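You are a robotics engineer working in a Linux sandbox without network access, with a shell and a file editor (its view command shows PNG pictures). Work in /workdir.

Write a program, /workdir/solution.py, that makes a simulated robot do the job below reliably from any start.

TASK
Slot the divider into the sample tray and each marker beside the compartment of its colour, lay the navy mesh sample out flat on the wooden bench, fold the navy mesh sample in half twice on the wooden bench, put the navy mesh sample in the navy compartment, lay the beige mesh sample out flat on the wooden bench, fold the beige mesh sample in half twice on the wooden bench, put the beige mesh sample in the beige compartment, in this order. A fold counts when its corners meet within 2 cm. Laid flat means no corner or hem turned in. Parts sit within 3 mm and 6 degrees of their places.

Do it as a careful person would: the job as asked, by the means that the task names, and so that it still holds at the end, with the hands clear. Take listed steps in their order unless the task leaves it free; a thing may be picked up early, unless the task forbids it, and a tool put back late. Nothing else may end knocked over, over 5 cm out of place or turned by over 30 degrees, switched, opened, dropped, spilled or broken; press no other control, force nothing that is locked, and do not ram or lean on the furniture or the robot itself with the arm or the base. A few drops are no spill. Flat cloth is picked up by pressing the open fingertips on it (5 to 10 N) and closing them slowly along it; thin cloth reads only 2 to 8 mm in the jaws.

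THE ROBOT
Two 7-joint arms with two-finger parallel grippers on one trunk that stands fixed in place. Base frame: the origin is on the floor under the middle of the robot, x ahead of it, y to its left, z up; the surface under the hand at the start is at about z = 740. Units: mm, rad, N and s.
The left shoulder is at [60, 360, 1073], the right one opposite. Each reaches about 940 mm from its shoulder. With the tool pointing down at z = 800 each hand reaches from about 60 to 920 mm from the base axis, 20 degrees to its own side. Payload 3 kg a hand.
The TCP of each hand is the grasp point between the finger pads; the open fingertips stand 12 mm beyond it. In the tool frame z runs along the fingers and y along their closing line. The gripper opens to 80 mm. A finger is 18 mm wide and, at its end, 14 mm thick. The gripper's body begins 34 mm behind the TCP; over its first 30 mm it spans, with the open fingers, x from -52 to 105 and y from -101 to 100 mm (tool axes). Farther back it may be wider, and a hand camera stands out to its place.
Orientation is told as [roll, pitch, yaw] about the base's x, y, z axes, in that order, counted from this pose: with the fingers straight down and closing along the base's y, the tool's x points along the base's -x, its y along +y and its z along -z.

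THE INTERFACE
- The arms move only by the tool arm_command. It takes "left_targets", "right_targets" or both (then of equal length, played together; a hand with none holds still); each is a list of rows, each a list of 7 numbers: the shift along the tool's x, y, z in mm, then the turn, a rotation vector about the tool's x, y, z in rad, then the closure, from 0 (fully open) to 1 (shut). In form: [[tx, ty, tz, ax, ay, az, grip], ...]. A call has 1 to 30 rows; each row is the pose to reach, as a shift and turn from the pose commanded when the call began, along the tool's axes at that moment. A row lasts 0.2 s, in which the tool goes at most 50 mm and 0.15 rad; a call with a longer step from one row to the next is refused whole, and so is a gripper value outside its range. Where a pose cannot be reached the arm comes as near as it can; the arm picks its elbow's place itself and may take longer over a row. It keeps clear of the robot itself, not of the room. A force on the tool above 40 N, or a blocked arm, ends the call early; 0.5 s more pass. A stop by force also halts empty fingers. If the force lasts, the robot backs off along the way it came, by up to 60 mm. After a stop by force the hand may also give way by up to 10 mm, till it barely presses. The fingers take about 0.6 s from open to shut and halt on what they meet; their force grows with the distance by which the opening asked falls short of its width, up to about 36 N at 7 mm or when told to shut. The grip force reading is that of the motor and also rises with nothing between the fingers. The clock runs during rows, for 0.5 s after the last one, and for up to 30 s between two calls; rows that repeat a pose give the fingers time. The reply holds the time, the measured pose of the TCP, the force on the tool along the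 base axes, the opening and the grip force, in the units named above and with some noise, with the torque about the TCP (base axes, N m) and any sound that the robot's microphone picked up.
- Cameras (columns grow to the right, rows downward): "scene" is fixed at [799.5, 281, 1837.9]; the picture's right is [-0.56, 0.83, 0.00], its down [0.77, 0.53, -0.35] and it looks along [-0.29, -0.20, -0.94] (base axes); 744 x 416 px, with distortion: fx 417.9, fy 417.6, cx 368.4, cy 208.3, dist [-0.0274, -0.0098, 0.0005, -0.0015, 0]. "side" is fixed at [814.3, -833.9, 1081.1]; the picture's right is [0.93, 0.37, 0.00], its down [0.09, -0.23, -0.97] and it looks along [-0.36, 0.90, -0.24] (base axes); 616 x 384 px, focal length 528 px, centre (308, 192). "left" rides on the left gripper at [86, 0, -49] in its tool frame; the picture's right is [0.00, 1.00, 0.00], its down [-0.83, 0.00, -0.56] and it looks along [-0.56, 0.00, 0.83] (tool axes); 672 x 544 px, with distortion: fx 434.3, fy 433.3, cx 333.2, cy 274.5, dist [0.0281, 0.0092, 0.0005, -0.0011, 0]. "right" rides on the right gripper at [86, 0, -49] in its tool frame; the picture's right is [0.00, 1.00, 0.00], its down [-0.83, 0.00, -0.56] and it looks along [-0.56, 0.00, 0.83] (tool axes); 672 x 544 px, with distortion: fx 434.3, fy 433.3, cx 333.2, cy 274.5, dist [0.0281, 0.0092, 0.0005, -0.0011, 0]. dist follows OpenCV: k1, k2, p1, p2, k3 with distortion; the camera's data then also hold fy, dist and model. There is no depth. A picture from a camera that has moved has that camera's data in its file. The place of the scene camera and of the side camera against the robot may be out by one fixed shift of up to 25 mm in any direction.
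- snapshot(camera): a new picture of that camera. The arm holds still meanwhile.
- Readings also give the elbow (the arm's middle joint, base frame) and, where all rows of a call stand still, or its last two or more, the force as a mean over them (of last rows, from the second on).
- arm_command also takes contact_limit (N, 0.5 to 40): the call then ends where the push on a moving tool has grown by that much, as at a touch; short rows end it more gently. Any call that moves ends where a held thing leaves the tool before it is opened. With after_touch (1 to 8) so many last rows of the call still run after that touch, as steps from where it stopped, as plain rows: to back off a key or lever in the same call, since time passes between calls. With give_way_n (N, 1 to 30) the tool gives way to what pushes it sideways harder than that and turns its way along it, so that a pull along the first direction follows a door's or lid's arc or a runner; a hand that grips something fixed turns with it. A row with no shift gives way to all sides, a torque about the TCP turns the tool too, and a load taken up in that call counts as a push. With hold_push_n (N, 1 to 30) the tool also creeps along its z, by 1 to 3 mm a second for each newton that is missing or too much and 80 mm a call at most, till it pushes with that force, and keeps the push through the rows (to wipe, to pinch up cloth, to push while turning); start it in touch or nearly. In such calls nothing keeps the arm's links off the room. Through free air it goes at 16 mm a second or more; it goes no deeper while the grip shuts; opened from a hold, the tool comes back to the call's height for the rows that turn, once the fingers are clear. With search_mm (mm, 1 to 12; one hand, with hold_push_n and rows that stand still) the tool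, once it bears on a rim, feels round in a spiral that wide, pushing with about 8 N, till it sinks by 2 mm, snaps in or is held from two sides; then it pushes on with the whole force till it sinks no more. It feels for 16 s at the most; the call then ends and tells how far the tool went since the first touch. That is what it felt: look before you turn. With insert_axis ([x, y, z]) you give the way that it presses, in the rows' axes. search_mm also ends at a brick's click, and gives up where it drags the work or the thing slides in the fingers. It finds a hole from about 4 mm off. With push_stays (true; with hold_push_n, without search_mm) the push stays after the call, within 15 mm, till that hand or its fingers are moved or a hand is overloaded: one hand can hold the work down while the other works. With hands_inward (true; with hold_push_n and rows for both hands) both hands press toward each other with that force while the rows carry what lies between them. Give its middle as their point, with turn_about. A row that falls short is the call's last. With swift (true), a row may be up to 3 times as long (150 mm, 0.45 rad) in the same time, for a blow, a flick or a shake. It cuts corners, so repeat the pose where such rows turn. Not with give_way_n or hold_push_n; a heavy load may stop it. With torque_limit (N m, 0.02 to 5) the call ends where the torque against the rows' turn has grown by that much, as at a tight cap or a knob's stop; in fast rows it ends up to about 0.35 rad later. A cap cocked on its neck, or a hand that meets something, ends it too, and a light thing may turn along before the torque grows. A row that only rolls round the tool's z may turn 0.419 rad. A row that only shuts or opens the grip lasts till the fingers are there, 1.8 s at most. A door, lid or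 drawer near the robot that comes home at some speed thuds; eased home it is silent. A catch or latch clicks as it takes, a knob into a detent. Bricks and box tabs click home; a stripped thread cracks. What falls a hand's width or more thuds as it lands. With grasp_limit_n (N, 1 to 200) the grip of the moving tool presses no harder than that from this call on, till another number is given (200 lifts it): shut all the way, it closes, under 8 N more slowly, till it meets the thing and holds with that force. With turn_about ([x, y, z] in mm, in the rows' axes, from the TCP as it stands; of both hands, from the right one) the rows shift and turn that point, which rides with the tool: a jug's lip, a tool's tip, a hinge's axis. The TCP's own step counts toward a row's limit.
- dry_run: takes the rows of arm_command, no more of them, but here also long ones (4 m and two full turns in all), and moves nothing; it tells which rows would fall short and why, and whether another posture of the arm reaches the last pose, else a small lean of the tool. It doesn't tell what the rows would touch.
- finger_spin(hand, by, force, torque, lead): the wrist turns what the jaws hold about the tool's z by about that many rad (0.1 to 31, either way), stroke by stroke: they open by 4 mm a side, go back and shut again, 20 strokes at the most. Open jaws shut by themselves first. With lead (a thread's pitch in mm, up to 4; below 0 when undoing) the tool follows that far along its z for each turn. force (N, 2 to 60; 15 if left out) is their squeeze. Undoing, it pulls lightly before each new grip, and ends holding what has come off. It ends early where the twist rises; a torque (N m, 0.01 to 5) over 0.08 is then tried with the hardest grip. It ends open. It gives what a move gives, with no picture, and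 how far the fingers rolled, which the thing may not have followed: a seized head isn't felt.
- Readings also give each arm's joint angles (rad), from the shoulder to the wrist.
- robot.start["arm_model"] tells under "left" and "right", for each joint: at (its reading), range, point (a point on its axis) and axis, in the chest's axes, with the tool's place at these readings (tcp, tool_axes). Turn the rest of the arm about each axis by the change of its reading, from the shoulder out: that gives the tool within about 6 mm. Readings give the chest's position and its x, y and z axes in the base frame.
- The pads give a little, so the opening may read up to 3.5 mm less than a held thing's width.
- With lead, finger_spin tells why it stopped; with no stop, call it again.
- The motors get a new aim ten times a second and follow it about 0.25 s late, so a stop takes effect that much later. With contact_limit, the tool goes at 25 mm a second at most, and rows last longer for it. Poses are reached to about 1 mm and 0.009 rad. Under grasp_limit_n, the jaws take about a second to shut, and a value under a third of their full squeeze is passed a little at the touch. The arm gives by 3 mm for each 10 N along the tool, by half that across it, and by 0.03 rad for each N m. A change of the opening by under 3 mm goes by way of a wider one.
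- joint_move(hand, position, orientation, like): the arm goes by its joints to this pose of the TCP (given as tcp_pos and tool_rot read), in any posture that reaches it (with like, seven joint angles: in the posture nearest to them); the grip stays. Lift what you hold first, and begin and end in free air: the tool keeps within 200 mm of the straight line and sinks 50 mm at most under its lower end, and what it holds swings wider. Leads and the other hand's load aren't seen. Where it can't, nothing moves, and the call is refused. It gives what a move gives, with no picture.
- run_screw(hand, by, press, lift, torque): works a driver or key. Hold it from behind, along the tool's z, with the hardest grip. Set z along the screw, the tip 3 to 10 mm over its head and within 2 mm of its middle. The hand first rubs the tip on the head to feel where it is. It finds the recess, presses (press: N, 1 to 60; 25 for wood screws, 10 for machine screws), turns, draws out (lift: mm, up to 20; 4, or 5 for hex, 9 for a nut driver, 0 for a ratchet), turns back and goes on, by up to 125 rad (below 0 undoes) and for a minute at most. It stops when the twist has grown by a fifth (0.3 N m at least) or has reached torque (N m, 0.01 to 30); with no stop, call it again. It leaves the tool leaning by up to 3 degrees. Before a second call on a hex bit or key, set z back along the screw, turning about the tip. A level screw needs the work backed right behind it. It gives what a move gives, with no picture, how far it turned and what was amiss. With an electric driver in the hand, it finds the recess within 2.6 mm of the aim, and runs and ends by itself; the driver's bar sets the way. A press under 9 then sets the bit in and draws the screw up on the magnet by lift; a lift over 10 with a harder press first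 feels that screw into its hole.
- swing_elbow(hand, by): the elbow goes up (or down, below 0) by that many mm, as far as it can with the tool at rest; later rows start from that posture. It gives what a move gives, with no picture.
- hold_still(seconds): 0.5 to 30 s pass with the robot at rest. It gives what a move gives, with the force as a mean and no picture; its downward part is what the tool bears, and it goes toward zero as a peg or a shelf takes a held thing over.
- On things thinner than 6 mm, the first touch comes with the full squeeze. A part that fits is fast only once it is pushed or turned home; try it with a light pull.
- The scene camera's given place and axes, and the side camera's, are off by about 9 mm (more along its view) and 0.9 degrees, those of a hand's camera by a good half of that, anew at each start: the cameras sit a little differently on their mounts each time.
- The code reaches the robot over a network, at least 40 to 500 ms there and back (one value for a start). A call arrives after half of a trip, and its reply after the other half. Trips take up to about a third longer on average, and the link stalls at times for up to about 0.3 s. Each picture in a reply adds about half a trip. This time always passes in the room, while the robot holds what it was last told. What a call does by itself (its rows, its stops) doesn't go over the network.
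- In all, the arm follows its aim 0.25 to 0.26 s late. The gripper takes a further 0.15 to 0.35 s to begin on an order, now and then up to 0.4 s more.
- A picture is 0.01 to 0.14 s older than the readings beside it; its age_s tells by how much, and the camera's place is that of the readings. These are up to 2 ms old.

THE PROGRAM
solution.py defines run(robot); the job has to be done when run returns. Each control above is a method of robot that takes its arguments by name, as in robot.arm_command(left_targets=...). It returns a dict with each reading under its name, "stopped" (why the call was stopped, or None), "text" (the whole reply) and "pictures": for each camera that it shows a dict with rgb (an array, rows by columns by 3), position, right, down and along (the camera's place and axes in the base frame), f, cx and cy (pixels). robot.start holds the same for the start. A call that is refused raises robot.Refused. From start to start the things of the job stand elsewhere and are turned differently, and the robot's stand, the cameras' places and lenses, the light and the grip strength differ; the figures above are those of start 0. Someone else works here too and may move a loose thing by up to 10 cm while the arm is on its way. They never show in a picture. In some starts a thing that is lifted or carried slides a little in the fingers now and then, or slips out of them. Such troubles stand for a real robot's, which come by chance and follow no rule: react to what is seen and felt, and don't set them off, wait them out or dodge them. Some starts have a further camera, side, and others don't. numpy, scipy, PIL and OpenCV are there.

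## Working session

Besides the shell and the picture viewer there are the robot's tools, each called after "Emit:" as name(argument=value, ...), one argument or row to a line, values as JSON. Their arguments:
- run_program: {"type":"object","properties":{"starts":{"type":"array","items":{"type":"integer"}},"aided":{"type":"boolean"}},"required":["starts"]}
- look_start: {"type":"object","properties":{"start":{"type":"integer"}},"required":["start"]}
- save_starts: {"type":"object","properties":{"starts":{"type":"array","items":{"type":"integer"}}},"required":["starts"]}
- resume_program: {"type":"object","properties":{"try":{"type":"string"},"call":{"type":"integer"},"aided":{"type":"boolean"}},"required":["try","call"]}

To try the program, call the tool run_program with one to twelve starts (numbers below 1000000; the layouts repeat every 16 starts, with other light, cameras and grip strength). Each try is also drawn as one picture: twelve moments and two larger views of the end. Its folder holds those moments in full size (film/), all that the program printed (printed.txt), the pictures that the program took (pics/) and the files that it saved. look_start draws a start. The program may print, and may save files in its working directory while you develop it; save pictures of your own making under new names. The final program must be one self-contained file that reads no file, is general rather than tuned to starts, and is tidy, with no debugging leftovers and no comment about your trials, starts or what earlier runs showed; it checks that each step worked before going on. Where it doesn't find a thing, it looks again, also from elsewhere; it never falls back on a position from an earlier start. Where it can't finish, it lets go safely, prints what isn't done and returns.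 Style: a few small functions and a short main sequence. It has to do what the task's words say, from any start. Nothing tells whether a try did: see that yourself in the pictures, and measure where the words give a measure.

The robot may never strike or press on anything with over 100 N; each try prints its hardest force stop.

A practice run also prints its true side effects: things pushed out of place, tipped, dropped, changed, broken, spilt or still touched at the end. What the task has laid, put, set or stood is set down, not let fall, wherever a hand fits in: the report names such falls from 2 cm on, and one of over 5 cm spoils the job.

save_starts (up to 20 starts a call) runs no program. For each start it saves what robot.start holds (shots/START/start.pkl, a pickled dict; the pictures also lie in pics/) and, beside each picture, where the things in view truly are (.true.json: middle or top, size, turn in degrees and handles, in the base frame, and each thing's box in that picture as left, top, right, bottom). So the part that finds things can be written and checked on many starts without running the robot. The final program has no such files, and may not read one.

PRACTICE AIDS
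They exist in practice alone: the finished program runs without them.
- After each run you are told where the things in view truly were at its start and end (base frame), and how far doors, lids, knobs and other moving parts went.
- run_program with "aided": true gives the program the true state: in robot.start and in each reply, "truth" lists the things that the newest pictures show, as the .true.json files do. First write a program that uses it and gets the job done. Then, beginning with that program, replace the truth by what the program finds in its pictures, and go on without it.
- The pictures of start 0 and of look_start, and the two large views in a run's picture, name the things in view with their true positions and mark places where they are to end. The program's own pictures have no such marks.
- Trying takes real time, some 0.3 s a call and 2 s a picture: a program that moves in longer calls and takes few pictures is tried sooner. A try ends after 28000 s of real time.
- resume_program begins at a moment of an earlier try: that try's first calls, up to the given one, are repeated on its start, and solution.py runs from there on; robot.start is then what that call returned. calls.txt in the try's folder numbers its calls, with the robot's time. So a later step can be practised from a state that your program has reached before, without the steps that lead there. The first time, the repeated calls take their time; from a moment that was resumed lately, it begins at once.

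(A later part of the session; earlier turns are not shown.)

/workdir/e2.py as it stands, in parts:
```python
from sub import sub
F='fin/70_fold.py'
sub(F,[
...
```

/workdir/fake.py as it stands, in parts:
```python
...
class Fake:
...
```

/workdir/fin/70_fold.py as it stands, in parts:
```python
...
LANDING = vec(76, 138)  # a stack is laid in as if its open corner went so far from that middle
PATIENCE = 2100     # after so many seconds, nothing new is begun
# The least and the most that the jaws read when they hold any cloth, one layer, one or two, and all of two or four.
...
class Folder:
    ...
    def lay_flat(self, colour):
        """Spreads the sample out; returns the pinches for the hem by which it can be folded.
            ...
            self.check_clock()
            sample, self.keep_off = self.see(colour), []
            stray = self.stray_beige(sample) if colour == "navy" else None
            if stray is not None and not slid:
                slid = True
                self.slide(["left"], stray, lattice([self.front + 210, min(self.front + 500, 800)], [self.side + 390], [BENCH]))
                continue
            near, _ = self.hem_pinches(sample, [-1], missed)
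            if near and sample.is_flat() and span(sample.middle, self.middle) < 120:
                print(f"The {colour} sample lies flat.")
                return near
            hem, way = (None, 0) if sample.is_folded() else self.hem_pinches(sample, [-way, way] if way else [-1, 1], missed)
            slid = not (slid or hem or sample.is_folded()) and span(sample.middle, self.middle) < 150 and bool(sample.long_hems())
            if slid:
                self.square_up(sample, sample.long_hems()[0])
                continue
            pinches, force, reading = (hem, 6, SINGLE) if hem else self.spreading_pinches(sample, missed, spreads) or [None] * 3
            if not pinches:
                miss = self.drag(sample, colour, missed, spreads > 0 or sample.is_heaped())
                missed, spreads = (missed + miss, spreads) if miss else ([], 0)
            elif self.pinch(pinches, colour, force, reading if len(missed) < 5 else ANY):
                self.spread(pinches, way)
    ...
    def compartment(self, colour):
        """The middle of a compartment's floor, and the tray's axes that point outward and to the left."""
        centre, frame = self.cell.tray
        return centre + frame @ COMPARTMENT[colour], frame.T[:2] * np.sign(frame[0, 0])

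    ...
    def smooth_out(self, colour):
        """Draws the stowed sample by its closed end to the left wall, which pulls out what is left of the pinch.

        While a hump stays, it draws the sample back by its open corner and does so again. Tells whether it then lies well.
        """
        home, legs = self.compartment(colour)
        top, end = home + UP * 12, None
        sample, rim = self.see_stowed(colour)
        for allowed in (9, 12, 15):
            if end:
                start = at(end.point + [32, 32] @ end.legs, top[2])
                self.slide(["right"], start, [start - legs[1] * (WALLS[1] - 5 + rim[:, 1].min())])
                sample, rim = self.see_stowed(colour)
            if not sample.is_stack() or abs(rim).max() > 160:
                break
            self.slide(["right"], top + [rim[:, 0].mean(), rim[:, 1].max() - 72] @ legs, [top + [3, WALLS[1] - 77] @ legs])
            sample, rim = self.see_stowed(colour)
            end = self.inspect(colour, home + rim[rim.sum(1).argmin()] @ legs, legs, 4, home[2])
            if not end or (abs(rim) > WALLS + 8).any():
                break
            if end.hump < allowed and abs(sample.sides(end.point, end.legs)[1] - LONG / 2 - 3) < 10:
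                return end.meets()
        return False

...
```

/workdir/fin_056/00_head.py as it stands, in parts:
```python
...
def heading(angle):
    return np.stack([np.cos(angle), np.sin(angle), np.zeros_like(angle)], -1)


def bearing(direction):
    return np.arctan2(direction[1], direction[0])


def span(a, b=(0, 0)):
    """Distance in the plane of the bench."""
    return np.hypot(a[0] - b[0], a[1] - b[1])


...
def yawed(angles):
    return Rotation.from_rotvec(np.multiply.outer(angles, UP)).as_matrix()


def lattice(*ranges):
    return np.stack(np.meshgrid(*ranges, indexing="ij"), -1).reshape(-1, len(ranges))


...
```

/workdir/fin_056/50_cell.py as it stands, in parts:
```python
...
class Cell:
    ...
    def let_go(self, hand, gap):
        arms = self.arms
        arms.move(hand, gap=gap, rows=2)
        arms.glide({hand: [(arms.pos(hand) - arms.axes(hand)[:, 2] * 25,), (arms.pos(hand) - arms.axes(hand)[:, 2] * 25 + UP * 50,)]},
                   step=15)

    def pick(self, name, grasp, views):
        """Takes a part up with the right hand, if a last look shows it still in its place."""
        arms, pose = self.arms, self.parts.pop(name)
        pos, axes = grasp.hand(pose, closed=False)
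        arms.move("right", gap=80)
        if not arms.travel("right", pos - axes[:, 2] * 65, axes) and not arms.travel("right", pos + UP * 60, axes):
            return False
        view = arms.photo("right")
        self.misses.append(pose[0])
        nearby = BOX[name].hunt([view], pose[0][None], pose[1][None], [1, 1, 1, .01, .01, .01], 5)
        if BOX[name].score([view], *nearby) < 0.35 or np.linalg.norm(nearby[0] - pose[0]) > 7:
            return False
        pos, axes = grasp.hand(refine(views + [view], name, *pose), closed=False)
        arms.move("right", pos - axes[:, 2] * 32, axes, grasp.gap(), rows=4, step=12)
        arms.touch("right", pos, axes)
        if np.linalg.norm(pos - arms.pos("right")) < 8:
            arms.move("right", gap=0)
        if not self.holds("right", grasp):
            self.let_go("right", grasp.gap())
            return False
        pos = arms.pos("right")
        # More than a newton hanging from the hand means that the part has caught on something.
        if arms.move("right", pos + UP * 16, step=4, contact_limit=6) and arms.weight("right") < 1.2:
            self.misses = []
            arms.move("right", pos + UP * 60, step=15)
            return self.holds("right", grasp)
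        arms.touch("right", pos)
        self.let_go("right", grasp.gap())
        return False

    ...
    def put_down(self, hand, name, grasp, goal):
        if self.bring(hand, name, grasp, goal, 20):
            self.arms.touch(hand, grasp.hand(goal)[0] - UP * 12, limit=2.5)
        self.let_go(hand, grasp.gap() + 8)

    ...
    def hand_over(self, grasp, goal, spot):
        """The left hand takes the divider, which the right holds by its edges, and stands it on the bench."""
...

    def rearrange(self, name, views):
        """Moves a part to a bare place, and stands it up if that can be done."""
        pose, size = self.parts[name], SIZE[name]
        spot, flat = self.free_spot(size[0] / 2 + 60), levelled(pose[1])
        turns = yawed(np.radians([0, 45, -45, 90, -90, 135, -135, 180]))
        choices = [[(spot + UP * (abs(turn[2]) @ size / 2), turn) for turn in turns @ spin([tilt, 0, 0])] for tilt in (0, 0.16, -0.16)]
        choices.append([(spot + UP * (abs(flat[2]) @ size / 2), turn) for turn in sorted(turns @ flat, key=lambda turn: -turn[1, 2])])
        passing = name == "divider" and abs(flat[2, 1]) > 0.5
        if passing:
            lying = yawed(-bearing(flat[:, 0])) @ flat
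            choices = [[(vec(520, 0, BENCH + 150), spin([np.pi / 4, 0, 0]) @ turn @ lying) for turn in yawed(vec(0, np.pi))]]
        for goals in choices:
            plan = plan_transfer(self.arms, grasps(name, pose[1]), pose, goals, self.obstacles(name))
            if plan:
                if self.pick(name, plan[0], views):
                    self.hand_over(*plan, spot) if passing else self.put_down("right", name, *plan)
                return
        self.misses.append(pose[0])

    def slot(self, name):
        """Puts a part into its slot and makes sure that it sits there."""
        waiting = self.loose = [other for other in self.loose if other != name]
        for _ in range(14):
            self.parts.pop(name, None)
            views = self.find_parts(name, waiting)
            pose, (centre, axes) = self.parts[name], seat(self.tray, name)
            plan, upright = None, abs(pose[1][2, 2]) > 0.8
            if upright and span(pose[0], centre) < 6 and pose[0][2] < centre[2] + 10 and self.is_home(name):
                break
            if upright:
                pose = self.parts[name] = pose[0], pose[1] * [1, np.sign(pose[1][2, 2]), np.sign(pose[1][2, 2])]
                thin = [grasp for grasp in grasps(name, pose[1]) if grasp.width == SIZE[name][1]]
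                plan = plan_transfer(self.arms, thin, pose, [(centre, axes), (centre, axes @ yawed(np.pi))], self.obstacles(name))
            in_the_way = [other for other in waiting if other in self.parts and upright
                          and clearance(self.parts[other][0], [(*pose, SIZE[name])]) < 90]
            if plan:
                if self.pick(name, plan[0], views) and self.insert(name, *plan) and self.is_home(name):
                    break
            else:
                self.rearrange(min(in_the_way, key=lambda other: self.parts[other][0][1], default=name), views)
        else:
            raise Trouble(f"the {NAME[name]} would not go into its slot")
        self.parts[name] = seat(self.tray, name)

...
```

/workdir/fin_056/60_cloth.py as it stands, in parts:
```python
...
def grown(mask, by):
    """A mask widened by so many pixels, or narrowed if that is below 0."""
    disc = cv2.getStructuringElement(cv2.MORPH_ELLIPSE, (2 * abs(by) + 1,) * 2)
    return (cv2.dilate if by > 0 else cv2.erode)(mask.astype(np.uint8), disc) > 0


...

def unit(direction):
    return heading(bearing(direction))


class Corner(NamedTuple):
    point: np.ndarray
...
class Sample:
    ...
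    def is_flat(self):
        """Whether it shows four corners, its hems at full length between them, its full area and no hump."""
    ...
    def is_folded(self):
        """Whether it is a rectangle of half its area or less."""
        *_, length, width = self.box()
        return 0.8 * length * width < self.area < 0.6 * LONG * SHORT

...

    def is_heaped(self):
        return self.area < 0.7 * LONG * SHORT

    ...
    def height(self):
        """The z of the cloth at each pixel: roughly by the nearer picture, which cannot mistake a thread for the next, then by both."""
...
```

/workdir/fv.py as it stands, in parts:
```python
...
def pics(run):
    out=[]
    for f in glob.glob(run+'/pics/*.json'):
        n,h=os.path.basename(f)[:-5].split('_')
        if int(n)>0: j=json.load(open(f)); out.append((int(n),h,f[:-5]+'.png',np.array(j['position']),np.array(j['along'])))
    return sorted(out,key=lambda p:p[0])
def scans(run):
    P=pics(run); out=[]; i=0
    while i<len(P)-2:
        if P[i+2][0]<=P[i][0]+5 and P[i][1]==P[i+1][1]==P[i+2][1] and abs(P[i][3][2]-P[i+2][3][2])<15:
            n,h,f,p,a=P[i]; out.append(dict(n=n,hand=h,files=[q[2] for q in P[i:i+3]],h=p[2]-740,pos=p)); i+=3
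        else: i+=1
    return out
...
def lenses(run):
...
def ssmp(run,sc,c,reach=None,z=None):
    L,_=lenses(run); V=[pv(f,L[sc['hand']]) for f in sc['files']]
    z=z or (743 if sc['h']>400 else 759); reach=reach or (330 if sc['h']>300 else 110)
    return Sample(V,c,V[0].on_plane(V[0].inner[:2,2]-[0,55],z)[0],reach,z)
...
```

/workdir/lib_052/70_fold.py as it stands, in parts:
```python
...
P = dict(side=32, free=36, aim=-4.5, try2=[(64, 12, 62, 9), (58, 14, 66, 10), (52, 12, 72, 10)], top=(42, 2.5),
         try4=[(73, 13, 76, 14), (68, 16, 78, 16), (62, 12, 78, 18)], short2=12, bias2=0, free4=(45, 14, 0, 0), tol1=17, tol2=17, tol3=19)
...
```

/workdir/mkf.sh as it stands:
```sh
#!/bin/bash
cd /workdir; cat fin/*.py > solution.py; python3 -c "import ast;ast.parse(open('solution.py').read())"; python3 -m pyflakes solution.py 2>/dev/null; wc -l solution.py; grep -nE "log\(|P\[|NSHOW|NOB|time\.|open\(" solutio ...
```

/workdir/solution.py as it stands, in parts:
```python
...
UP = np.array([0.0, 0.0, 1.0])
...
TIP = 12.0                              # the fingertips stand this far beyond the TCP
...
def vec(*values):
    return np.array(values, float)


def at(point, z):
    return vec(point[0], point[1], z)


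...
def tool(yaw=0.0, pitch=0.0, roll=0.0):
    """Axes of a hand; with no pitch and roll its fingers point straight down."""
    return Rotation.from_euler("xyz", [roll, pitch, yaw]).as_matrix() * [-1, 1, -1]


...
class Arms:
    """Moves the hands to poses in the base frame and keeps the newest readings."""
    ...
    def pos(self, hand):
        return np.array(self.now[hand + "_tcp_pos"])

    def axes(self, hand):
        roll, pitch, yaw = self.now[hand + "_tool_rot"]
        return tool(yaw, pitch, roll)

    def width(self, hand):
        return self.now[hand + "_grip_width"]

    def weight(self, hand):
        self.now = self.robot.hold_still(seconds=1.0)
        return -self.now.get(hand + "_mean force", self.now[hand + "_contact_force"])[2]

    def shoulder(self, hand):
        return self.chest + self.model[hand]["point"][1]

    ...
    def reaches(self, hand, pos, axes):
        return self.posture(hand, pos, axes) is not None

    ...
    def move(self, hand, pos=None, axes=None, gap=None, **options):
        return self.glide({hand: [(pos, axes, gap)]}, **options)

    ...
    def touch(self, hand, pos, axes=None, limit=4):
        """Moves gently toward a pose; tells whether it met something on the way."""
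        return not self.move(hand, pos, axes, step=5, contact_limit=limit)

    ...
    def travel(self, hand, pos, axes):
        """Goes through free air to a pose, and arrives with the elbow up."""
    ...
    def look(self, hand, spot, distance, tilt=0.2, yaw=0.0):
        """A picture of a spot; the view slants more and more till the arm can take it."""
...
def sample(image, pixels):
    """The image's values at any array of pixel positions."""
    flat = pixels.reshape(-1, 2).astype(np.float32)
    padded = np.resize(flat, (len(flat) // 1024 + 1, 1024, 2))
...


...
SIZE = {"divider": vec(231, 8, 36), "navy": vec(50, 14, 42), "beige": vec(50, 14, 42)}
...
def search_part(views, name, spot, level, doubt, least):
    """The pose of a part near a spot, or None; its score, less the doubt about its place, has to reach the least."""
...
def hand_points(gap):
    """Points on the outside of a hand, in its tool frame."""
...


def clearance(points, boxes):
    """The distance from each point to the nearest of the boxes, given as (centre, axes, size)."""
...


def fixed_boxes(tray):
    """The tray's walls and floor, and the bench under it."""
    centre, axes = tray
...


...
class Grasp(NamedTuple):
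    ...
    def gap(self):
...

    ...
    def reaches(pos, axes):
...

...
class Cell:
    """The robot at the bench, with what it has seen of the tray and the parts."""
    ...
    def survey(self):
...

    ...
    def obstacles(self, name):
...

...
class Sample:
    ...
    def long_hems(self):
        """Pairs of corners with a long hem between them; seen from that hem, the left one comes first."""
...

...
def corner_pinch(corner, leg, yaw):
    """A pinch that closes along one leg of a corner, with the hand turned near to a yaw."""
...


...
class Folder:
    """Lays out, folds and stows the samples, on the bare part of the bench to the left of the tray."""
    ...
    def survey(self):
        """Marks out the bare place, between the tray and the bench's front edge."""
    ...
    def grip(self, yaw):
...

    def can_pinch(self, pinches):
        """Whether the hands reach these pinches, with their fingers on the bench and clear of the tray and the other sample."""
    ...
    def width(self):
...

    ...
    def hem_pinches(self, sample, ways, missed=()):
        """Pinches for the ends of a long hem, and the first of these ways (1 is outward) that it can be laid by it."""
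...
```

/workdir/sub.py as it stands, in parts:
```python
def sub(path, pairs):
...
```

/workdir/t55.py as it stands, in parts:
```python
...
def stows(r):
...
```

View /workdir/v/b.png

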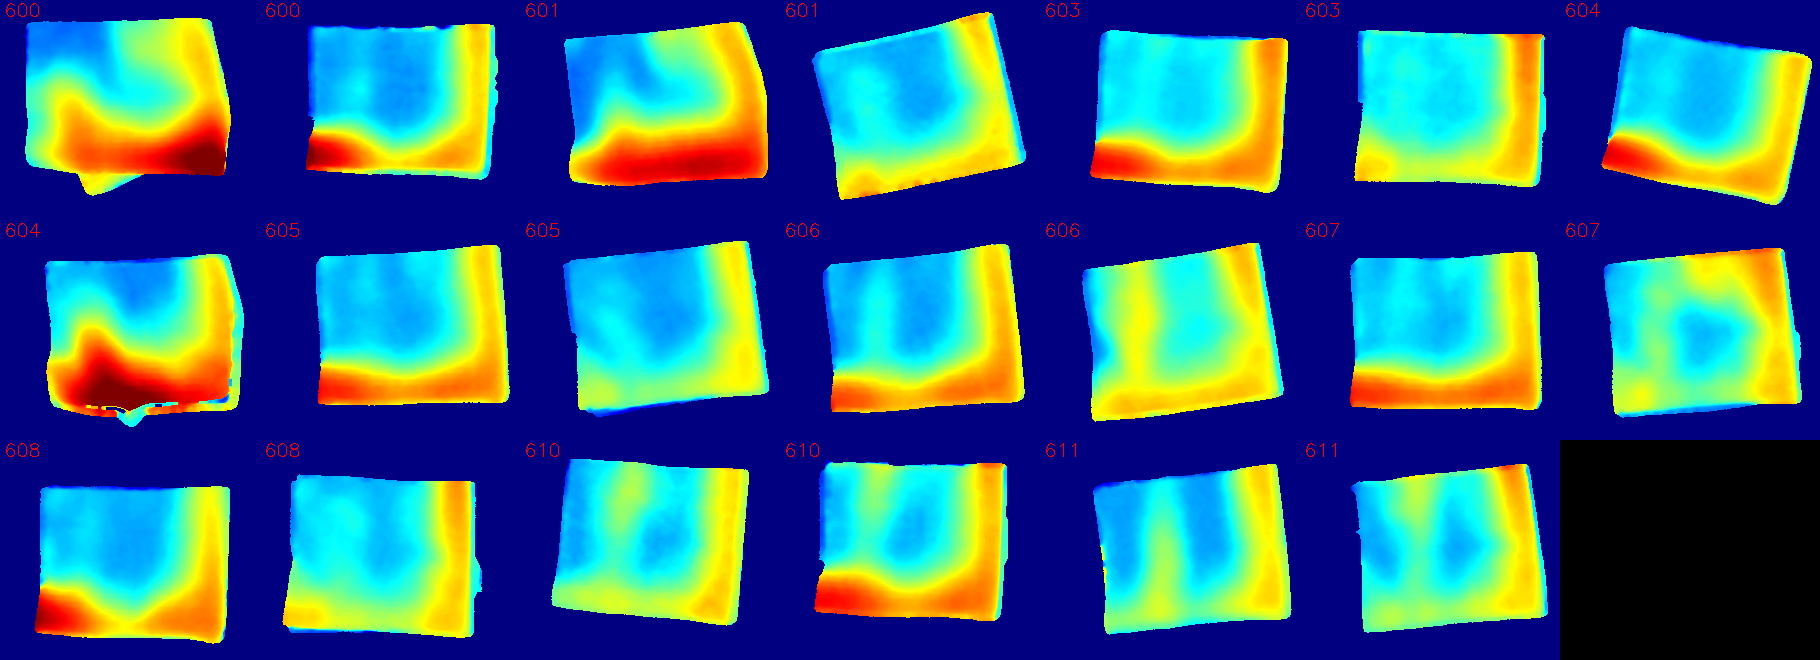

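View /workdir/v/c.png

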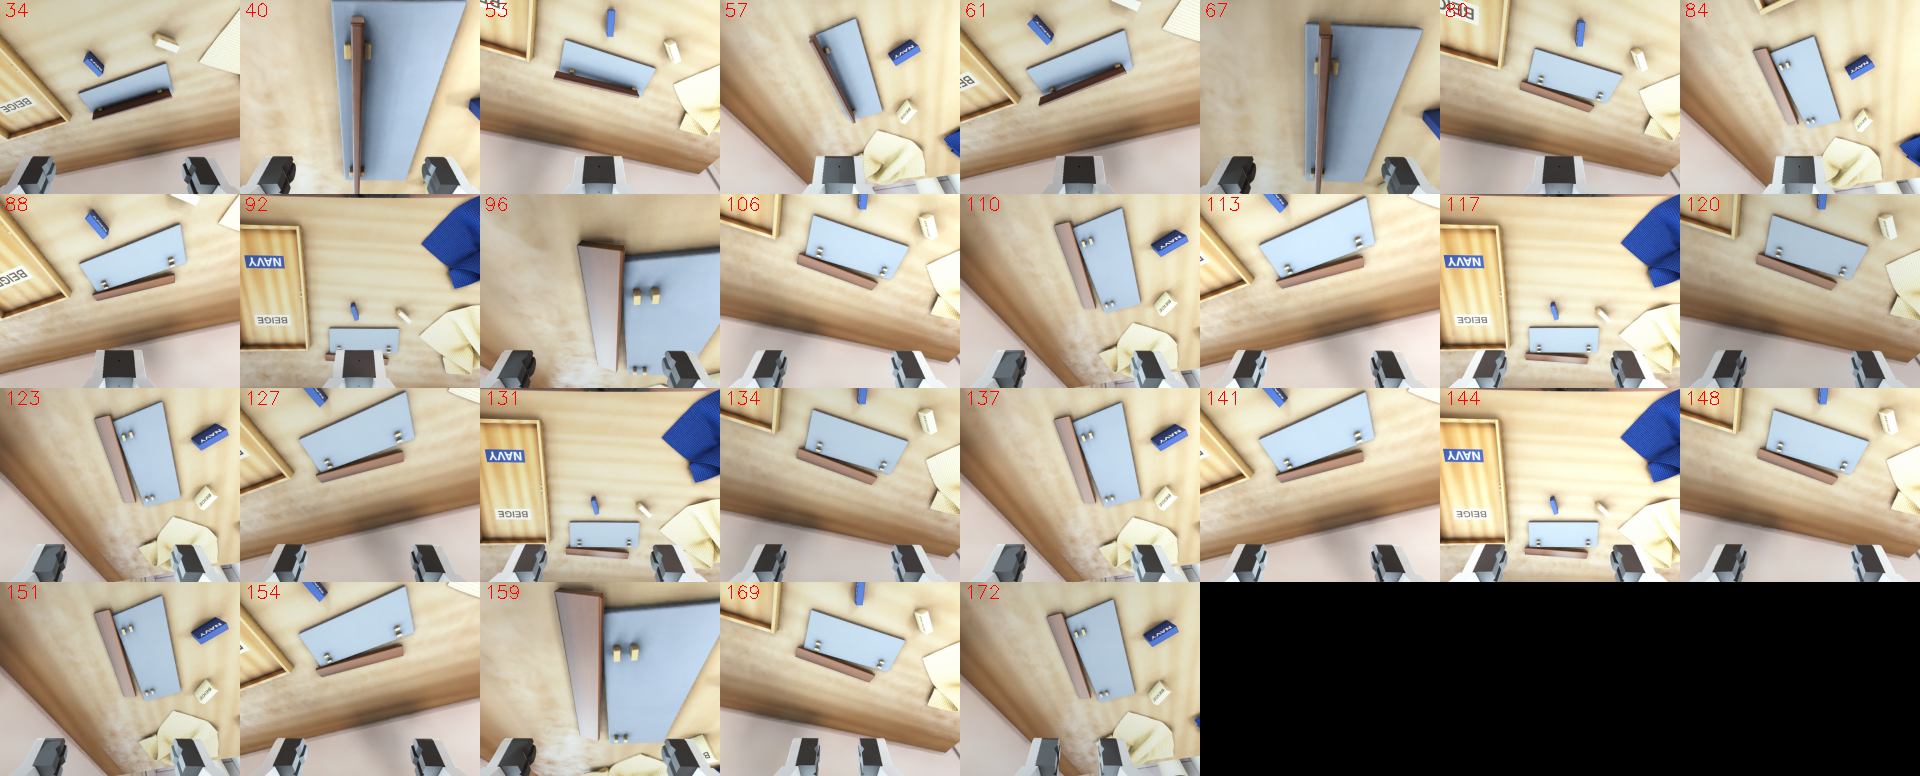

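```bash
cd /workdir; cat > exp/k1.py <<'E'
def run(robot):
    arms = Arms(robot); arms.gap['right'] = 0
    print('start', arms.pos('right'), arms.now['right_tool_rot'], arms.width('right'))
    for up in (0, 16, 0, 10, 20):
        if up: print(arms.move('right', arms.pos('right') + UP * up, step=4, contact_limit=6))
        print(up, arms.weight('right'), arms.now.get('right_mean force'), arms.now.get('left_mean force'), arms.now['right_torque'], arms.pos('right'), arms.width('right'))
    print(arms.now['text'][:600])
E
cat fin/*.py exp/k1.py > solution.py
cat > t70.py <<'E'
exec(open('/workdir/fv.py').read())
exec(''.join(open(f).read() for f in sorted(glob.glob('/workdir/fin/*.py')))); from fake import Fake
r='runs/056_start602'; S={s['n']:s for s in scans(r)}; rb=Fake(globals(),3,0); cell=Cell(rb); cell.tray=(vec(546,-351,740),lenses(r)[1][1]); Folder.find_front=lambda s,b:273
f=Folder(cell); f.survey(); print(f.middle,f.lean)
for n in (497,525):
    s=ssmp(r,S[n],'beige'); print(bool(f.hem_pinches(s,[-1])[0]),bool(f.hem_pinches(s,[1])[0]))
    for a,b in s.long_hems():
        for c,l in ((a,0),(b,1)):
            p=corner_pinch(c,l,0); h='left' if p.point[1]>0 else 'right'; w=cell.obstacles(None)[:4]
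            print(p.point.round(),f.can_pinch({h:p}),clearance(at(p.point,748+TIP)+hand_points(50)@tool(p.yaw).T,w).min().round(1),[f.arms.reaches(h,at(p.point,z),f.grip(p.yaw)) for z in (752,920)])
print(' '.join(l.split()[3][0] for l in list(open(r+'/calls.txt'))[500:560]))
E
python3 t70.py; grep -h -i "weigh" runs/05[12]*/log.txt | tr '\n' ' ' | cut -c1-1500
```

```text
[480.         22.4000527 740.       ] 0.021940499951144478
True True
[ 621. -133.  745.] True 9.9 [True, True]
[618. 174. 745.] True 269.5 [True, True]
[354. 171. 745.] True 268.3 [True, True]
[ 355. -140.  745.] True 4.1 [True, True]
True True
[ 629. -132.  742.] True 10.5 [True, True]
[624. 177. 742.] True 273.8 [True, True]
[357. 174. 743.] True 271.1 [True, True]
[ 360. -140.  741.] True 4.1 [True, True]
j j j a s s a a a a a a a a a a a a a j j h s a s a s j j j a s s a a a a a a a a a a a a a j j h s a s a s j j j a s s
```

Emit:
resume_program(
  try="runs/056_start609",
  call=34,
)

```text
start 609: the program ran to its end; ended at 73 s after 8 calls; force stops 0; side effects: tray divider is still touched; picture: runs/057_start609/film.png
truly, at the start (base frame, mm): tray divider middle [813.0, -100.0, 767.0], turned -90.0 degrees; navy marker middle [663.0, -133.0, 761.0], turned 16.0 degrees; beige marker middle [677.0, 32.0, 761.0], turned -131.0 degrees; navy mesh sample middle [456.0, 257.0, 756.0]; wooden bench top [723.0, -310.0, 740.0], turned -90.0 degrees; navy compartment top [503.0, -419.0, 746.0], turned -90.0 degrees; beige mesh sample middle [781.0, 281.0, 756.0]; beige compartment top [703.0, -419.0, 746.0], turned -90.0 degrees; sample tray middle [603.0, -450.0, 755.0], turned -90.0 degrees; divider rest middle [783.0, -100.0, 749.0], turned -90.0 degrees
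truly, at the end (base frame, mm): tray divider middle [813.0, -98.0, 813.0], turned -90.0 degrees; navy marker middle [663.0, -133.0, 761.0], turned 16.0 degrees; beige marker middle [677.0, 32.0, 761.0], turned -131.0 degrees; navy mesh sample middle [456.0, 257.0, 756.0]; wooden bench top [723.0, -310.0, 740.0], turned -90.0 degrees; navy compartment top [503.0, -419.0, 746.0], turned -90.0 degrees; beige mesh sample middle [781.0, 281.0, 756.0]; beige compartment top [703.0, -419.0, 746.0], turned -90.0 degrees; divider rest middle [783.0, -100.0, 749.0], turned -90.0 degrees; sample tray middle [603.0, -450.0, 755.0], turned -90.0 degrees
start [ 812.2 -145.4  774.6] [0.0, 0.0, 1.574] 7.7
0 0.26 [0.4, -0.22, -0.26] [0.19, 0.09, -0.02] [-0.03, -0.01, -0.04] [ 812.2 -145.4  774.6] 7.7
True
16 0.29 [-0.07, 0.11, -0.29] [0.15, 0.02, -0.1] [0.01, -0.01, 0.0] [ 812.  -144.2  790.3] 7.7
0 0.29 [0.14, -0.07, -0.29] [0.16, 0.14, 0.16] [-0.01, 0.01, 0.01] [ 812.  -144.2  790.3] 7.7
True
10 0.53 [0.09, -0.16, -0.53] [0.13, 0.12, -0.21] [-0.04, 0.03, -0.01] [ 812.  -144.2  801. ] 7.7
True
20 0.42 [-0.22, 0.28, -0.42] [0.01, 0.04, -0.29] [-0.01, -0.02, -0.01] [ 812.8 -143.9  820.8] 7.7
time: 72.8
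left_tcp_pos: [400.7, 689.6, 1119.9]
left_tool_rot: [-0.004, -0.003, 0.3]
left_contact_force: [0.3, 0.4, -0.6]
left_mean force: [0.01, 0.04, -0.29]
left_torque: [-0.01, 0.02, 0.01]
left_grip_width: 79.9
left_gripper_force: 0.0
left_joint angles: [-0.733, -0.257, -0.033, 2.225, -0.005, 1.171, -0.464]
left_elbow: [56.6, 361.9, 1399.1]
right_tcp_pos: [812.8, -143.9, 820.8]
right_tool_rot: [0.0, 0.002, 1.574]
right_contact_force: [0.4, 0.0, 0.0]
right_mean force: [-0.22, 0.28, -0.42]
right_torque: [-0.01, -0.02, -0.01]
right_grip_width: 7.7
right_gripper_force: 27.9
right_joint angles:
```

```bash
cd /workdir; ./mkf.sh
```

```text
1987 solution.py
```

```bash
cd /workdir; cat > e3.py <<'E'
from sub import sub
sub('fin/70_fold.py',[
('PATIENCE = 2100 ',None,'PATIENCE = 7500 '),
('            if near and sample.is_flat() and span',None,'            flat = sample.is_flat()\n            if near and flat and span'),
('            slid = not (slid or hem or sample.is_folded()) and span(sample.middle, self.middle) < 150 and bool(sample.long_hems())\n',None,
 '            awkward = (flat or not hem) and not sample.is_folded() and bool(sample.long_hems())\n            slid = not slid and awkward and span(sample.middle, self.middle) < 150\n'),
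('            if end.hump < allowed and abs(',None,'            if end.hump < allowed and sample.is_even() and abs('),
])
sub('fin/60_cloth.py',[
('    def is_heaped(self):',None,'''    def is_even(self):
        """Whether most of it is about as thin as its thinnest part; a stack with a layer turned back under it is not."""
        thinnest, usual = np.percentile(self.height[grown(self.mask, -8)], [5, 50])
        return usual - thinnest < 9.5

    def is_heaped(self):'''),
])
sub('fin/50_cell.py',[
('    def rearrange(self, name, views):\n','        pose, size = self.parts',
'''    def draw_clear(self, centre, axes):
        """Presses a fingertip on the lying divider and draws it off whatever it leans on: lengthwise, and downhill or outward."""
        arms, outward = self.arms, unit(centre - self.arms.shoulder("right"))
        along, face = unit(axes[:, 0]) * -np.sign(axes[:, 0] @ outward), axes[:, 1] * np.sign(axes[2, 1])
        aside = np.cross(UP, along) * np.sign(np.cross(UP, along) @ (face + 0.05 * outward))
        for way, lean in lattice([1, -1], [0, -0.25, -0.5]):
            turn, shift = tool(bearing(outward), lean), along * way * 70 + aside * 30
            pos = centre + along * way * 50 + UP * SIZE["divider"][1] / 2 - turn[:, 2] * TIP
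            swept = np.r_[centre + np.outer(np.arange(-115, 116, 10), along), pos + hand_points(2) @ turn.T] + shift
            if clearance(swept, fixed_boxes(self.tray)[:4]).min() > 15 and arms.reaches("right", pos + shift, turn) \\
                    and arms.move("right", gap=2) and arms.travel("right", pos + UP * 35, turn):
                arms.touch("right", pos - UP * 10)
                arms.move("right", arms.pos("right") + shift, step=6, hold_push_n=5, insert_axis=(-turn[2]).tolist())
                self.let_go("right", 2)
                self.last_seen["divider"], self.misses = centre + shift, []
                return

    def rearrange(self, name, views):
        """Moves a part to a bare place, and stands it up if that can be done."""
'''),
('''self.put_down("right", name, *plan)
                return
''',None,'''self.put_down("right", name, *plan)
                elif passing and len(self.misses) > 1:
                    self.draw_clear(*pose)
                return
'''),
('''                return
        self.misses.append(pose[0])
''',None,'''                return
        self.misses.append(pose[0])
'''),
])
sub('fin/50_cell.py',[
('            if plan:\n                if self.pick(name, plan[0], views):\n                    self.hand_over','    def slot(self',
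'''            if plan:
                break
        else:
            self.misses.append(pose[0])
        if plan and self.pick(name, plan[0], views):
            self.hand_over(*plan, spot) if passing else self.put_down("right", name, *plan)
        elif passing and self.misses:
            self.draw_clear(*pose)

'''),
])
sub('fin/60_cloth.py',[('def unit(direction):\n    return heading(bearing(direction))\n\n\n',None,'')])
sub('fin/00_head.py',[('def span(a',None,'def unit(direction):\n    return heading(bearing(direction))\n\n\ndef span(a')])
E
python3 e3.py; ./mkf.sh; python3 -m py_compile solution.py; cp solution.py final_057.py; sed -n '/def rearrange/,/def slot/p' solution.py
cat > t71.py <<'E'
exec(open('/workdir/t55.py').read().split("if __name")[0])
exec(open('/workdir/solution.py').read()); from fake import Fake
if sys.argv[1]=='a':
    r='runs/056_start609'; L,tray=lenses(r); P={p[0]:p for p in pics(r)}
    print('LENS',L['right'].round(5).tolist(),'TRAY',tray[0].round(1).tolist(),round(bearing(tray[1][:,0]),4))
    rb=Fake(globals(),1,0); cell=Cell(rb); cell.tray=tray; V=[pv(P[n][2],L['right']) for n in (80,84,88)]
    pose=search_part(V,'divider',vec(813,-100,740),5,cell.doubt,.64); print(pose[0].round(),pose[1].round(2).tolist())
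    g=cell.arms.glide; cell.arms.glide=lambda *a,**k:(g(*a,**k),print(cell.arms.pos('right').round(),np.round(cell.arms.now['right_tool_rot'],2),k))[0]
    cell.parts['divider']=pose; cell.free_spot=lambda room:vec(520,-100,740); cell.pick=lambda *a:cell.misses.append(pose[0]); cell.rearrange('divider',V); print(rb.bad)
    open('exp/k2.py','w').write(f'''@guarded
def run(robot):
    global LIMIT; LIMIT = 300
    cell = Cell(robot); cell.arms.gap['right'] = 0; cell.arms.lens['right'][:] = {L['right'].tolist()}; cell.arms.lens['left'][:] = {L['left'].tolist()}
    cell.tray = vec(*{tray[0].tolist()}), yawed({float(bearing(tray[1][:,0]))}); cell.last_seen['divider'] = vec(813, -110, 740); cell.loose = ['divider']
    cell.slot('divider'); print('slotted')
''')
else:
    for k,col in ((601,'navy'),(607,'beige')):
        r=f'runs/056_start{k}'; L,tray=lenses(r); S=scans(r); i=[i for i,s in enumerate(S[:-1]) if 300<s['h']<400 and S[i+1]['h']<300][-(col=='beige')]; b,c=S[i],S[i+1]
        def scan(s,hand,spot,distance,tilt=.12,yaw=0):
            s.look(hand,spot,distance,tilt,yaw); sc=b if distance>300 else c; return [pv(f,L[sc['hand']]) for f in sc['files']]
        Arms.scan=scan; rb=Fake(globals(),3,0); cell=Cell(rb); cell.tray=tray; Folder.find_front=lambda s,b:323
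        f=Folder(cell); f.survey(); f.last_seen[col]=f.compartment(col)[0]; print(k,f.smooth_out(col),rb.bad)
    r='runs/056_start602'; L,tray=lenses(r); b={s['n']:s for s in scans(r)}[497]; cell.tray=(vec(546,-349,740),tray[1]); Folder.find_front=lambda s,b:273; f=Folder(cell); f.survey(); f.last_seen['beige']=f.middle
    sq=f.square_up
    def square(*a): sq(*a); print('squared',f.arms.pos('left').round(),f.arms.pos('right').round()); cell.tray[0][1]-=15
    f.square_up=square; print(bool(f.lay_flat('beige')))
E
(OMP_NUM_THREADS=1 timeout 70 python3 t71.py a > /tmp/a0 2>&1 & OMP_NUM_THREADS=1 timeout 70 python3 t71.py b > /tmp/a1 2>&1; wait); cat /tmp/a0 /tmp/a1
```

```text
2014 solution.py
    def rearrange(self, name, views):
        """Moves a part to a bare place, and stands it up if that can be done."""
        pose, size = self.parts[name], SIZE[name]
        spot, flat = self.free_spot(size[0] / 2 + 60), levelled(pose[1])
        turns = yawed(np.radians([0, 45, -45, 90, -90, 135, -135, 180]))
        choices = [[(spot + UP * (abs(turn[2]) @ size / 2), turn) for turn in turns @ spin([tilt, 0, 0])] for tilt in (0, 0.16, -0.16)]
        choices.append([(spot + UP * (abs(flat[2]) @ size / 2), turn) for turn in sorted(turns @ flat, key=lambda turn: -turn[1, 2])])
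        passing = name == "divider" and abs(flat[2, 1]) > 0.5
        if passing:
            lying = yawed(-bearing(flat[:, 0])) @ flat
            choices = [[(vec(520, 0, BENCH + 150), spin([np.pi / 4, 0, 0]) @ turn @ lying) for turn in yawed(vec(0, np.pi))]]
        for goals in choices:
            plan = plan_transfer(self.arms, grasps(name, pose[1]), pose, goals, self.obstacles(name))
            if plan:
                break
        else:
            self.misses.append(pose[0])
        if plan and self.pick(name, plan[0], views):
            self.hand_over(*plan, spot) if passing else self.put_down("right", name, *plan)
        elif passing and self.misses:
            self.draw_clear(*pose)

    def slot(self, name):
LENS [-0.00175, 0.00427, -0.00962, -0.83822, -2.03318, 0.30237] TRAY [602.4, -449.5, 740.0] 0.0037
[ 856. -124.  746.] [[0.08, -0.28, -0.96], [1.0, 0.02, 0.08], [-0.01, -0.96, 0.28]]
[]
The navy sample in 4 layers: corners 2 mm apart, hump 1 mm.
The navy sample in 4 layers: corners 2 mm apart, hump 1 mm.
The navy sample in 4 layers: corners 2 mm apart, hump 1 mm.
601 False []
The beige sample in 4 layers: corners 8 mm apart, hump 5 mm.
607 True []
squared [480.  58. 926.] [ 400. -690. 1120.]
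The beige sample lies flat.
True
```

```bash
cd /workdir && cmp solution.py final_057.py && python3 -m py_compile solution.py && echo ok; wc -l solution.py; grep -n "open(\|pickle\|imwrite\|np.save\|truth" solution.py | head; grep -n "def draw_clear" -A45 solution.py; cat t71.py; ls -t final_* | head
```

```text
ok
2014 solution.py
982:    def draw_clear(self, centre, axes):
983-        """Presses a fingertip on the lying divider and draws it off whatever it leans on: lengthwise, and downhill or outward."""
984-        arms, outward = self.arms, unit(centre - self.arms.shoulder("right"))
985-        along, face = unit(axes[:, 0]) * -np.sign(axes[:, 0] @ outward), axes[:, 1] * np.sign(axes[2, 1])
986-        aside = np.cross(UP, along) * np.sign(np.cross(UP, along) @ (face + 0.05 * outward))
987-        for way, lean in lattice([1, -1], [0, -0.25, -0.5]):
988-            turn, shift = tool(bearing(outward), lean), along * way * 70 + aside * 30
989-            pos = centre + along * way * 50 + UP * SIZE["divider"][1] / 2 - turn[:, 2] * TIP
990-            swept = np.r_[centre + np.outer(np.arange(-115, 116, 10), along), pos + hand_points(2) @ turn.T] + shift
991-            if clearance(swept, fixed_boxes(self.tray)[:4]).min() > 15 and arms.reaches("right", pos + shift, turn) \
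992-                    and arms.move("right", gap=2) and arms.travel("right", pos + UP * 35, turn):
993-                arms.touch("right", pos - UP * 10)
994-                arms.move("right", arms.pos("right") + shift, step=6, hold_push_n=5, insert_axis=(-turn[2]).tolist())
995-                self.let_go("right", 2)
996-                self.last_seen["divider"], self.misses = centre + shift, []
997-                return
998-
999-    def rearrange(self, name, views):
1000-        """Moves a part to a bare place, and stands it up if that can be done."""
1001-        pose, size = self.parts[name], SIZE[name]
1002-        spot, flat = self.free_spot(size[0] / 2 + 60), levelled(pose[1])
1003-        turns = yawed(np.radians([0, 45, -45, 90, -90, 135, -135, 180]))
1004-        choices = [[(spot + UP * (abs(turn[2]) @ size / 2), turn) for turn in turns @ spin([tilt, 0, 0])] for tilt in (0, 0.16, -0.16)]
1005-        choices.append([(spot + UP * (abs(flat[2]) @ size / 2), turn) for turn in sorted(turns @ flat, key=lambda turn: -turn[1, 2])])
1006-        passing = name == "divider" and abs(flat[2, 1]) > 0.5
1007-        if passing:
1008-            lying = yawed(-bearing(flat[:, 0])) @ flat
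1009-            choices = [[(vec(520, 0, BENCH + 150), spin([np.pi / 4, 0, 0]) @ turn @ lying) for turn in yawed(vec(0, np.pi))]]
1010-        for goals in choices:
1011-            plan = plan_transfer(self.arms, grasps(name, pose[1]), pose, goals, self.obstacles(name))
1012-            if plan:
1013-                break
1014-        else:
1015-            self.misses.append(pose[0])
1016-        if plan and self.pick(name, plan[0], views):
1017-            self.hand_over(*plan, spot) if passing else self.put_down("right", name, *plan)
1018-        elif passing and self.misses:
1019-            self.draw_clear(*pose)
1020-
1021-    def slot(self, name):
1022-        """Puts a part into its slot and makes sure that it sits there."""
1023-        waiting = self.loose = [other for other in self.loose if other != name]
1024-        for _ in range(14):
1025-            self.parts.pop(name, None)
1026-            views = self.find_parts(name, waiting)
1027-            pose, (centre, axes) = self.parts[name], seat(self.tray, name)
exec(open('/workdir/t55.py').read().split("if __name")[0])
exec(open('/workdir/solution.py').read()); from fake import Fake
if sys.argv[1]=='a':
    r='runs/056_start609'; L,tray=lenses(r); P={p[0]:p for p in pics(r)}
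    print('LENS',L['right'].round(5).tolist(),'TRAY',tray[0].round(1).tolist(),round(bearing(tray[1][:,0]),4))
    rb=Fake(globals(),1,0); cell=Cell(rb); cell.tray=tray; V=[pv(P[n][2],L['right']) for n in (80,84,88)]
    pose=search_part(V,'divider',vec(813,-100,740),5,cell.doubt,.64); print(pose[0].round(),pose[1].round(2).tolist())
    g=cell.arms.glide; cell.arms.glide=lambda *a,**k:(g(*a,**k),print(cell.arms.pos('right').round(),np.round(cell.arms.now['right_tool_rot'],2),k))[0]
    cell.parts['divider']=pose; cell.free_spot=lambda room:vec(520,-100,740); cell.pick=lambda *a:cell.misses.append(pose[0]); cell.rearrange('divider',V); print(rb.bad)
    open('exp/k2.py','w').write(f'''@guarded
def run(robot):
    global LIMIT; LIMIT = 300
    cell = Cell(robot); cell.arms.gap['right'] = 0; cell.arms.lens['right'][:] = {L['right'].tolist()}; cell.arms.lens['left'][:] = {L['left'].tolist()}
    cell.tray = vec(*{tray[0].tolist()}), yawed({float(bearing(tray[1][:,0]))}); cell.last_seen['divider'] = vec(813, -110, 740); cell.loose = ['divider']
    cell.slot('divider'); print('slotted')
''')
else:
    for k,col in ((601,'navy'),(607,'beige')):
        r=f'runs/056_start{k}'; L,tray=lenses(r); S=scans(r); i=[i for i,s in enumerate(S[:-1]) if 300<s['h']<400 and S[i+1]['h']<300][-(col=='beige')]; b,c=S[i],S[i+1]
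        def scan(s,hand,spot,distance,tilt=.12,yaw=0):
            s.look(hand,spot,distance,tilt,yaw); sc=b if distance>300 else c; return [pv(f,L[sc['hand']]) for f in sc['files']]
        Arms.scan=scan; rb=Fake(globals(),3,0); cell=Cell(rb); cell.tray=tray; Folder.find_front=lambda s,b:323
        f=Folder(cell); f.survey(); f.last_seen[col]=f.compartment(col)[0]; print(k,f.smooth_out(col),rb.bad)
    r='runs/056_start602'; L,tray=lenses(r); b={s['n']:s for s in scans(r)}[497]; cell.tray=(vec(546,-349,740),tray[1]); Folder.find_front=lambda s,b:273; f=Folder(cell); f.survey(); f.last_seen['beige']=f.middle
    sq=f.square_up
    def square(*a): sq(*a); print('squared',f.arms.pos('left').round(),f.arms.pos('right').round()); cell.tray[0][1]-=15
    f.square_up=square; print(bool(f.lay_flat('beige')))
final_057.py
final_ok.py
```

```bash
cd /workdir && cat > t72.py <<'E'
exec(open('/workdir/t55.py').read().split("if __name")[0])
src=open('/workdir/solution.py').read().replace("            if clearance(swept, fixed_boxes(self.tray)[:4]).min() > 15 and","            print(way,lean,pos.round(),shift.round(),clearance(swept[:24], fixed_boxes(self.tray)[:4]).min().round(),clearance(swept, fixed_boxes(self.tray)[:4]).min().round(),arms.reaches('right',pos+shift,turn),arms.reaches('right',pos+UP*35,turn))\n            if clearance(swept, fixed_boxes(self.tray)[:4]).min() > 15 and").replace("        if plan and self.pick(name, plan[0], views):\n            self.hand_over","        print('plan',bool(plan),passing,self.misses)\n        if plan and self.pick(name, plan[0], views):\n            self.hand_over")
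exec(src); from fake import Fake
r='runs/056_start609'; L,tray=lenses(r); P={p[0]:p for p in pics(r)}
rb=Fake(globals(),1,0); cell=Cell(rb); cell.tray=tray; V=[pv(P[n][2],L['right']) for n in (80,84,88)]
pose=search_part(V,'divider',vec(813,-100,740),5,cell.doubt,.64); print(tray[0].round(),pose[0].round(),pose[1].round(2).tolist())
cell.parts['divider']=pose; cell.free_spot=lambda room:vec(520,-100,740); cell.pick=lambda *a:cell.misses.append(pose[0]); cell.rearrange('divider',V); print(rb.bad, cell.arms.pos('right').round(), cell.last_seen.get('divider'))
E
time timeout 100 python3 t72.py
```

```text
[ 602. -450.  740.] [ 856. -124.  746.] [[0.08, -0.28, -0.96], [1.0, 0.02, 0.08], [-0.01, -0.96, 0.28]]
plan True True []
1.0 0.0 [ 852. -174.  762.] [ 24. -72.   0.] 64.0 26.0 False False
1.0 -0.25 [ 849. -175.  762.] [ 24. -72.   0.] 64.0 0.0 True True
1.0 -0.5 [ 846. -176.  761.] [ 24. -72.   0.] 64.0 0.0 True True
-1.0 0.0 [860. -75. 762.] [36. 67.  0.] 143.0 143.0 False False
-1.0 -0.25 [857. -75. 762.] [36. 67.  0.] 143.0 143.0 False True
-1.0 -0.5 [854. -76. 761.] [36. 67.  0.] 143.0 143.0 False True
[] [ 459. -235. 1060.] None
real	0m1.625s
user	0m1.895s
sys	0m0.104s
```

```bash
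cd /workdir && F=$(grep -l "def draw_clear" fin/*.py) && cp $F /tmp/keep.py && sed -i 's/for way, lean in lattice(\[1, -1\], \[0, -0.25, -0.5\]):/for way, lean in lattice([1, -1, 0.6, -0.6, 0.4, -0.4], [0, -0.25, -0.5]):/; s/along \* way \* 70 + aside \* 30$/along * way * 70 + aside * abs(way) * 30/' $F && ./mkf.sh; diff solution.py final_057.py; timeout 100 python3 t72.py; timeout 100 python3 t71.py a
```

```text
2014 solution.py
987,988c987,988
<         for way, lean in lattice([1, -1, 0.6, -0.6, 0.4, -0.4], [0, -0.25, -0.5]):
<             turn, shift = tool(bearing(outward), lean), along * way * 70 + aside * abs(way) * 30
---
>         for way, lean in lattice([1, -1], [0, -0.25, -0.5]):
>             turn, shift = tool(bearing(outward), lean), along * way * 70 + aside * 30
[ 602. -450.  740.] [ 856. -124.  746.] [[0.08, -0.28, -0.96], [1.0, 0.02, 0.08], [-0.01, -0.96, 0.28]]
plan True True []
1.0 0.0 [ 852. -174.  762.] [ 24. -72.   0.] 64.0 26.0 False False
1.0 -0.25 [ 849. -175.  762.] [ 24. -72.   0.] 64.0 0.0 True True
1.0 -0.5 [ 846. -176.  761.] [ 24. -72.   0.] 64.0 0.0 True True
-1.0 0.0 [860. -75. 762.] [36. 67.  0.] 143.0 143.0 False False
-1.0 -0.25 [857. -75. 762.] [36. 67.  0.] 143.0 143.0 False True
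-1.0 -0.5 [854. -76. 761.] [36. 67.  0.] 143.0 143.0 False True
0.6 0.0 [ 853. -154.  762.] [ 14. -43.   0.] 55.0 26.0 False False
0.6 -0.25 [ 850. -155.  762.] [ 14. -43.   0.] 55.0 0.0 True True
0.6 -0.5 [ 848. -156.  761.] [ 14. -43.   0.] 55.0 0.0 True True
-0.6 0.0 [858. -94. 762.] [21. 40.  0.] 113.0 113.0 False False
-0.6 -0.25 [855. -95. 762.] [21. 40.  0.] 113.0 112.0 False True
-0.6 -0.5 [853. -96. 761.] [21. 40.  0.] 113.0 111.0 True True
[] [863. -59. 823.] [877.12688658 -83.98664065 746.28079172]
LENS [-0.00175, 0.00427, -0.00962, -0.83822, -2.03318, 0.30237] TRAY [602.4, -449.5, 740.0] 0.0037
[ 856. -124.  746.] [[0.08, -0.28, -0.96], [1.0, 0.02, 0.08], [-0.01, -0.96, 0.28]]
[ 459. -235. 1060.] [0. 0. 0.] {}
[853. -96. 796.] [ 0.   -0.5   0.29] {}
[853. -96. 751.] [ 0.   -0.5   0.29] {'step': 5, 'contact_limit': 4}
[874. -56. 751.] [ 0.   -0.5   0.29] {'step': 6, 'hold_push_n': 5, 'insert_axis': [0.4794255386042029, -0.0, 0.8775825618903724]}
[874. -56. 751.] [ 0.   -0.5   0.29] {'rows': 2}
[863. -59. 823.] [ 0.   -0.5   0.29] {'step': 15}
[]
```

```bash
cd /workdir && python3 -m py_compile solution.py && python3 -c "import solution; print(solution.run, solution.PATIENCE)" && cp solution.py final_058.py && (python3 -m pyflakes solution.py 2>/dev/null | head); tail -32 solution.py
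```

```text
<function run at 0x7fe5c7446340> 7500
        for colour in COMPARTMENT:
            if (abs(self.see_stowed(colour)[1]) > WALLS + 12).any():
                self.finish(colour)


# ---------------------------------------------------------------- the job

def clear_hands(arms):
    """Sets down whatever a hand still holds, and takes both hands out of the way."""
    for hand in HANDS:
        if arms.gap[hand] < 2 < arms.width(hand):
            arms.touch(hand, at(arms.pos(hand), BENCH + TIP + 8))
        arms.move(hand, gap=min(80, arms.width(hand) + 30))
        arms.park(hand)


def run(robot):
    cell = Cell(robot)
    folder = Folder(cell)
    steps = [("find the tray", cell.survey),
             *[(f"slot the {NAME[name]}", partial(cell.slot, name)) for name in NAME],
             ("find a bare place on the bench", folder.survey),
             *[(f"lay out, fold and stow the {colour} sample", partial(folder.finish, colour)) for colour in COMPARTMENT],
             ("check that the samples are still in their compartments", folder.check_samples),
             ("check that the parts are still in their slots", cell.check_parts)]
    try:
        while steps:
            steps[0][1]()
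            print(f"Done: {steps.pop(0)[0]}.")
    except Exception as why:
        print(f"Stopped by {why!r}. Not done: {'; '.join(name for name, _ in steps)}.")
    clear_hands(cell.arms)
```

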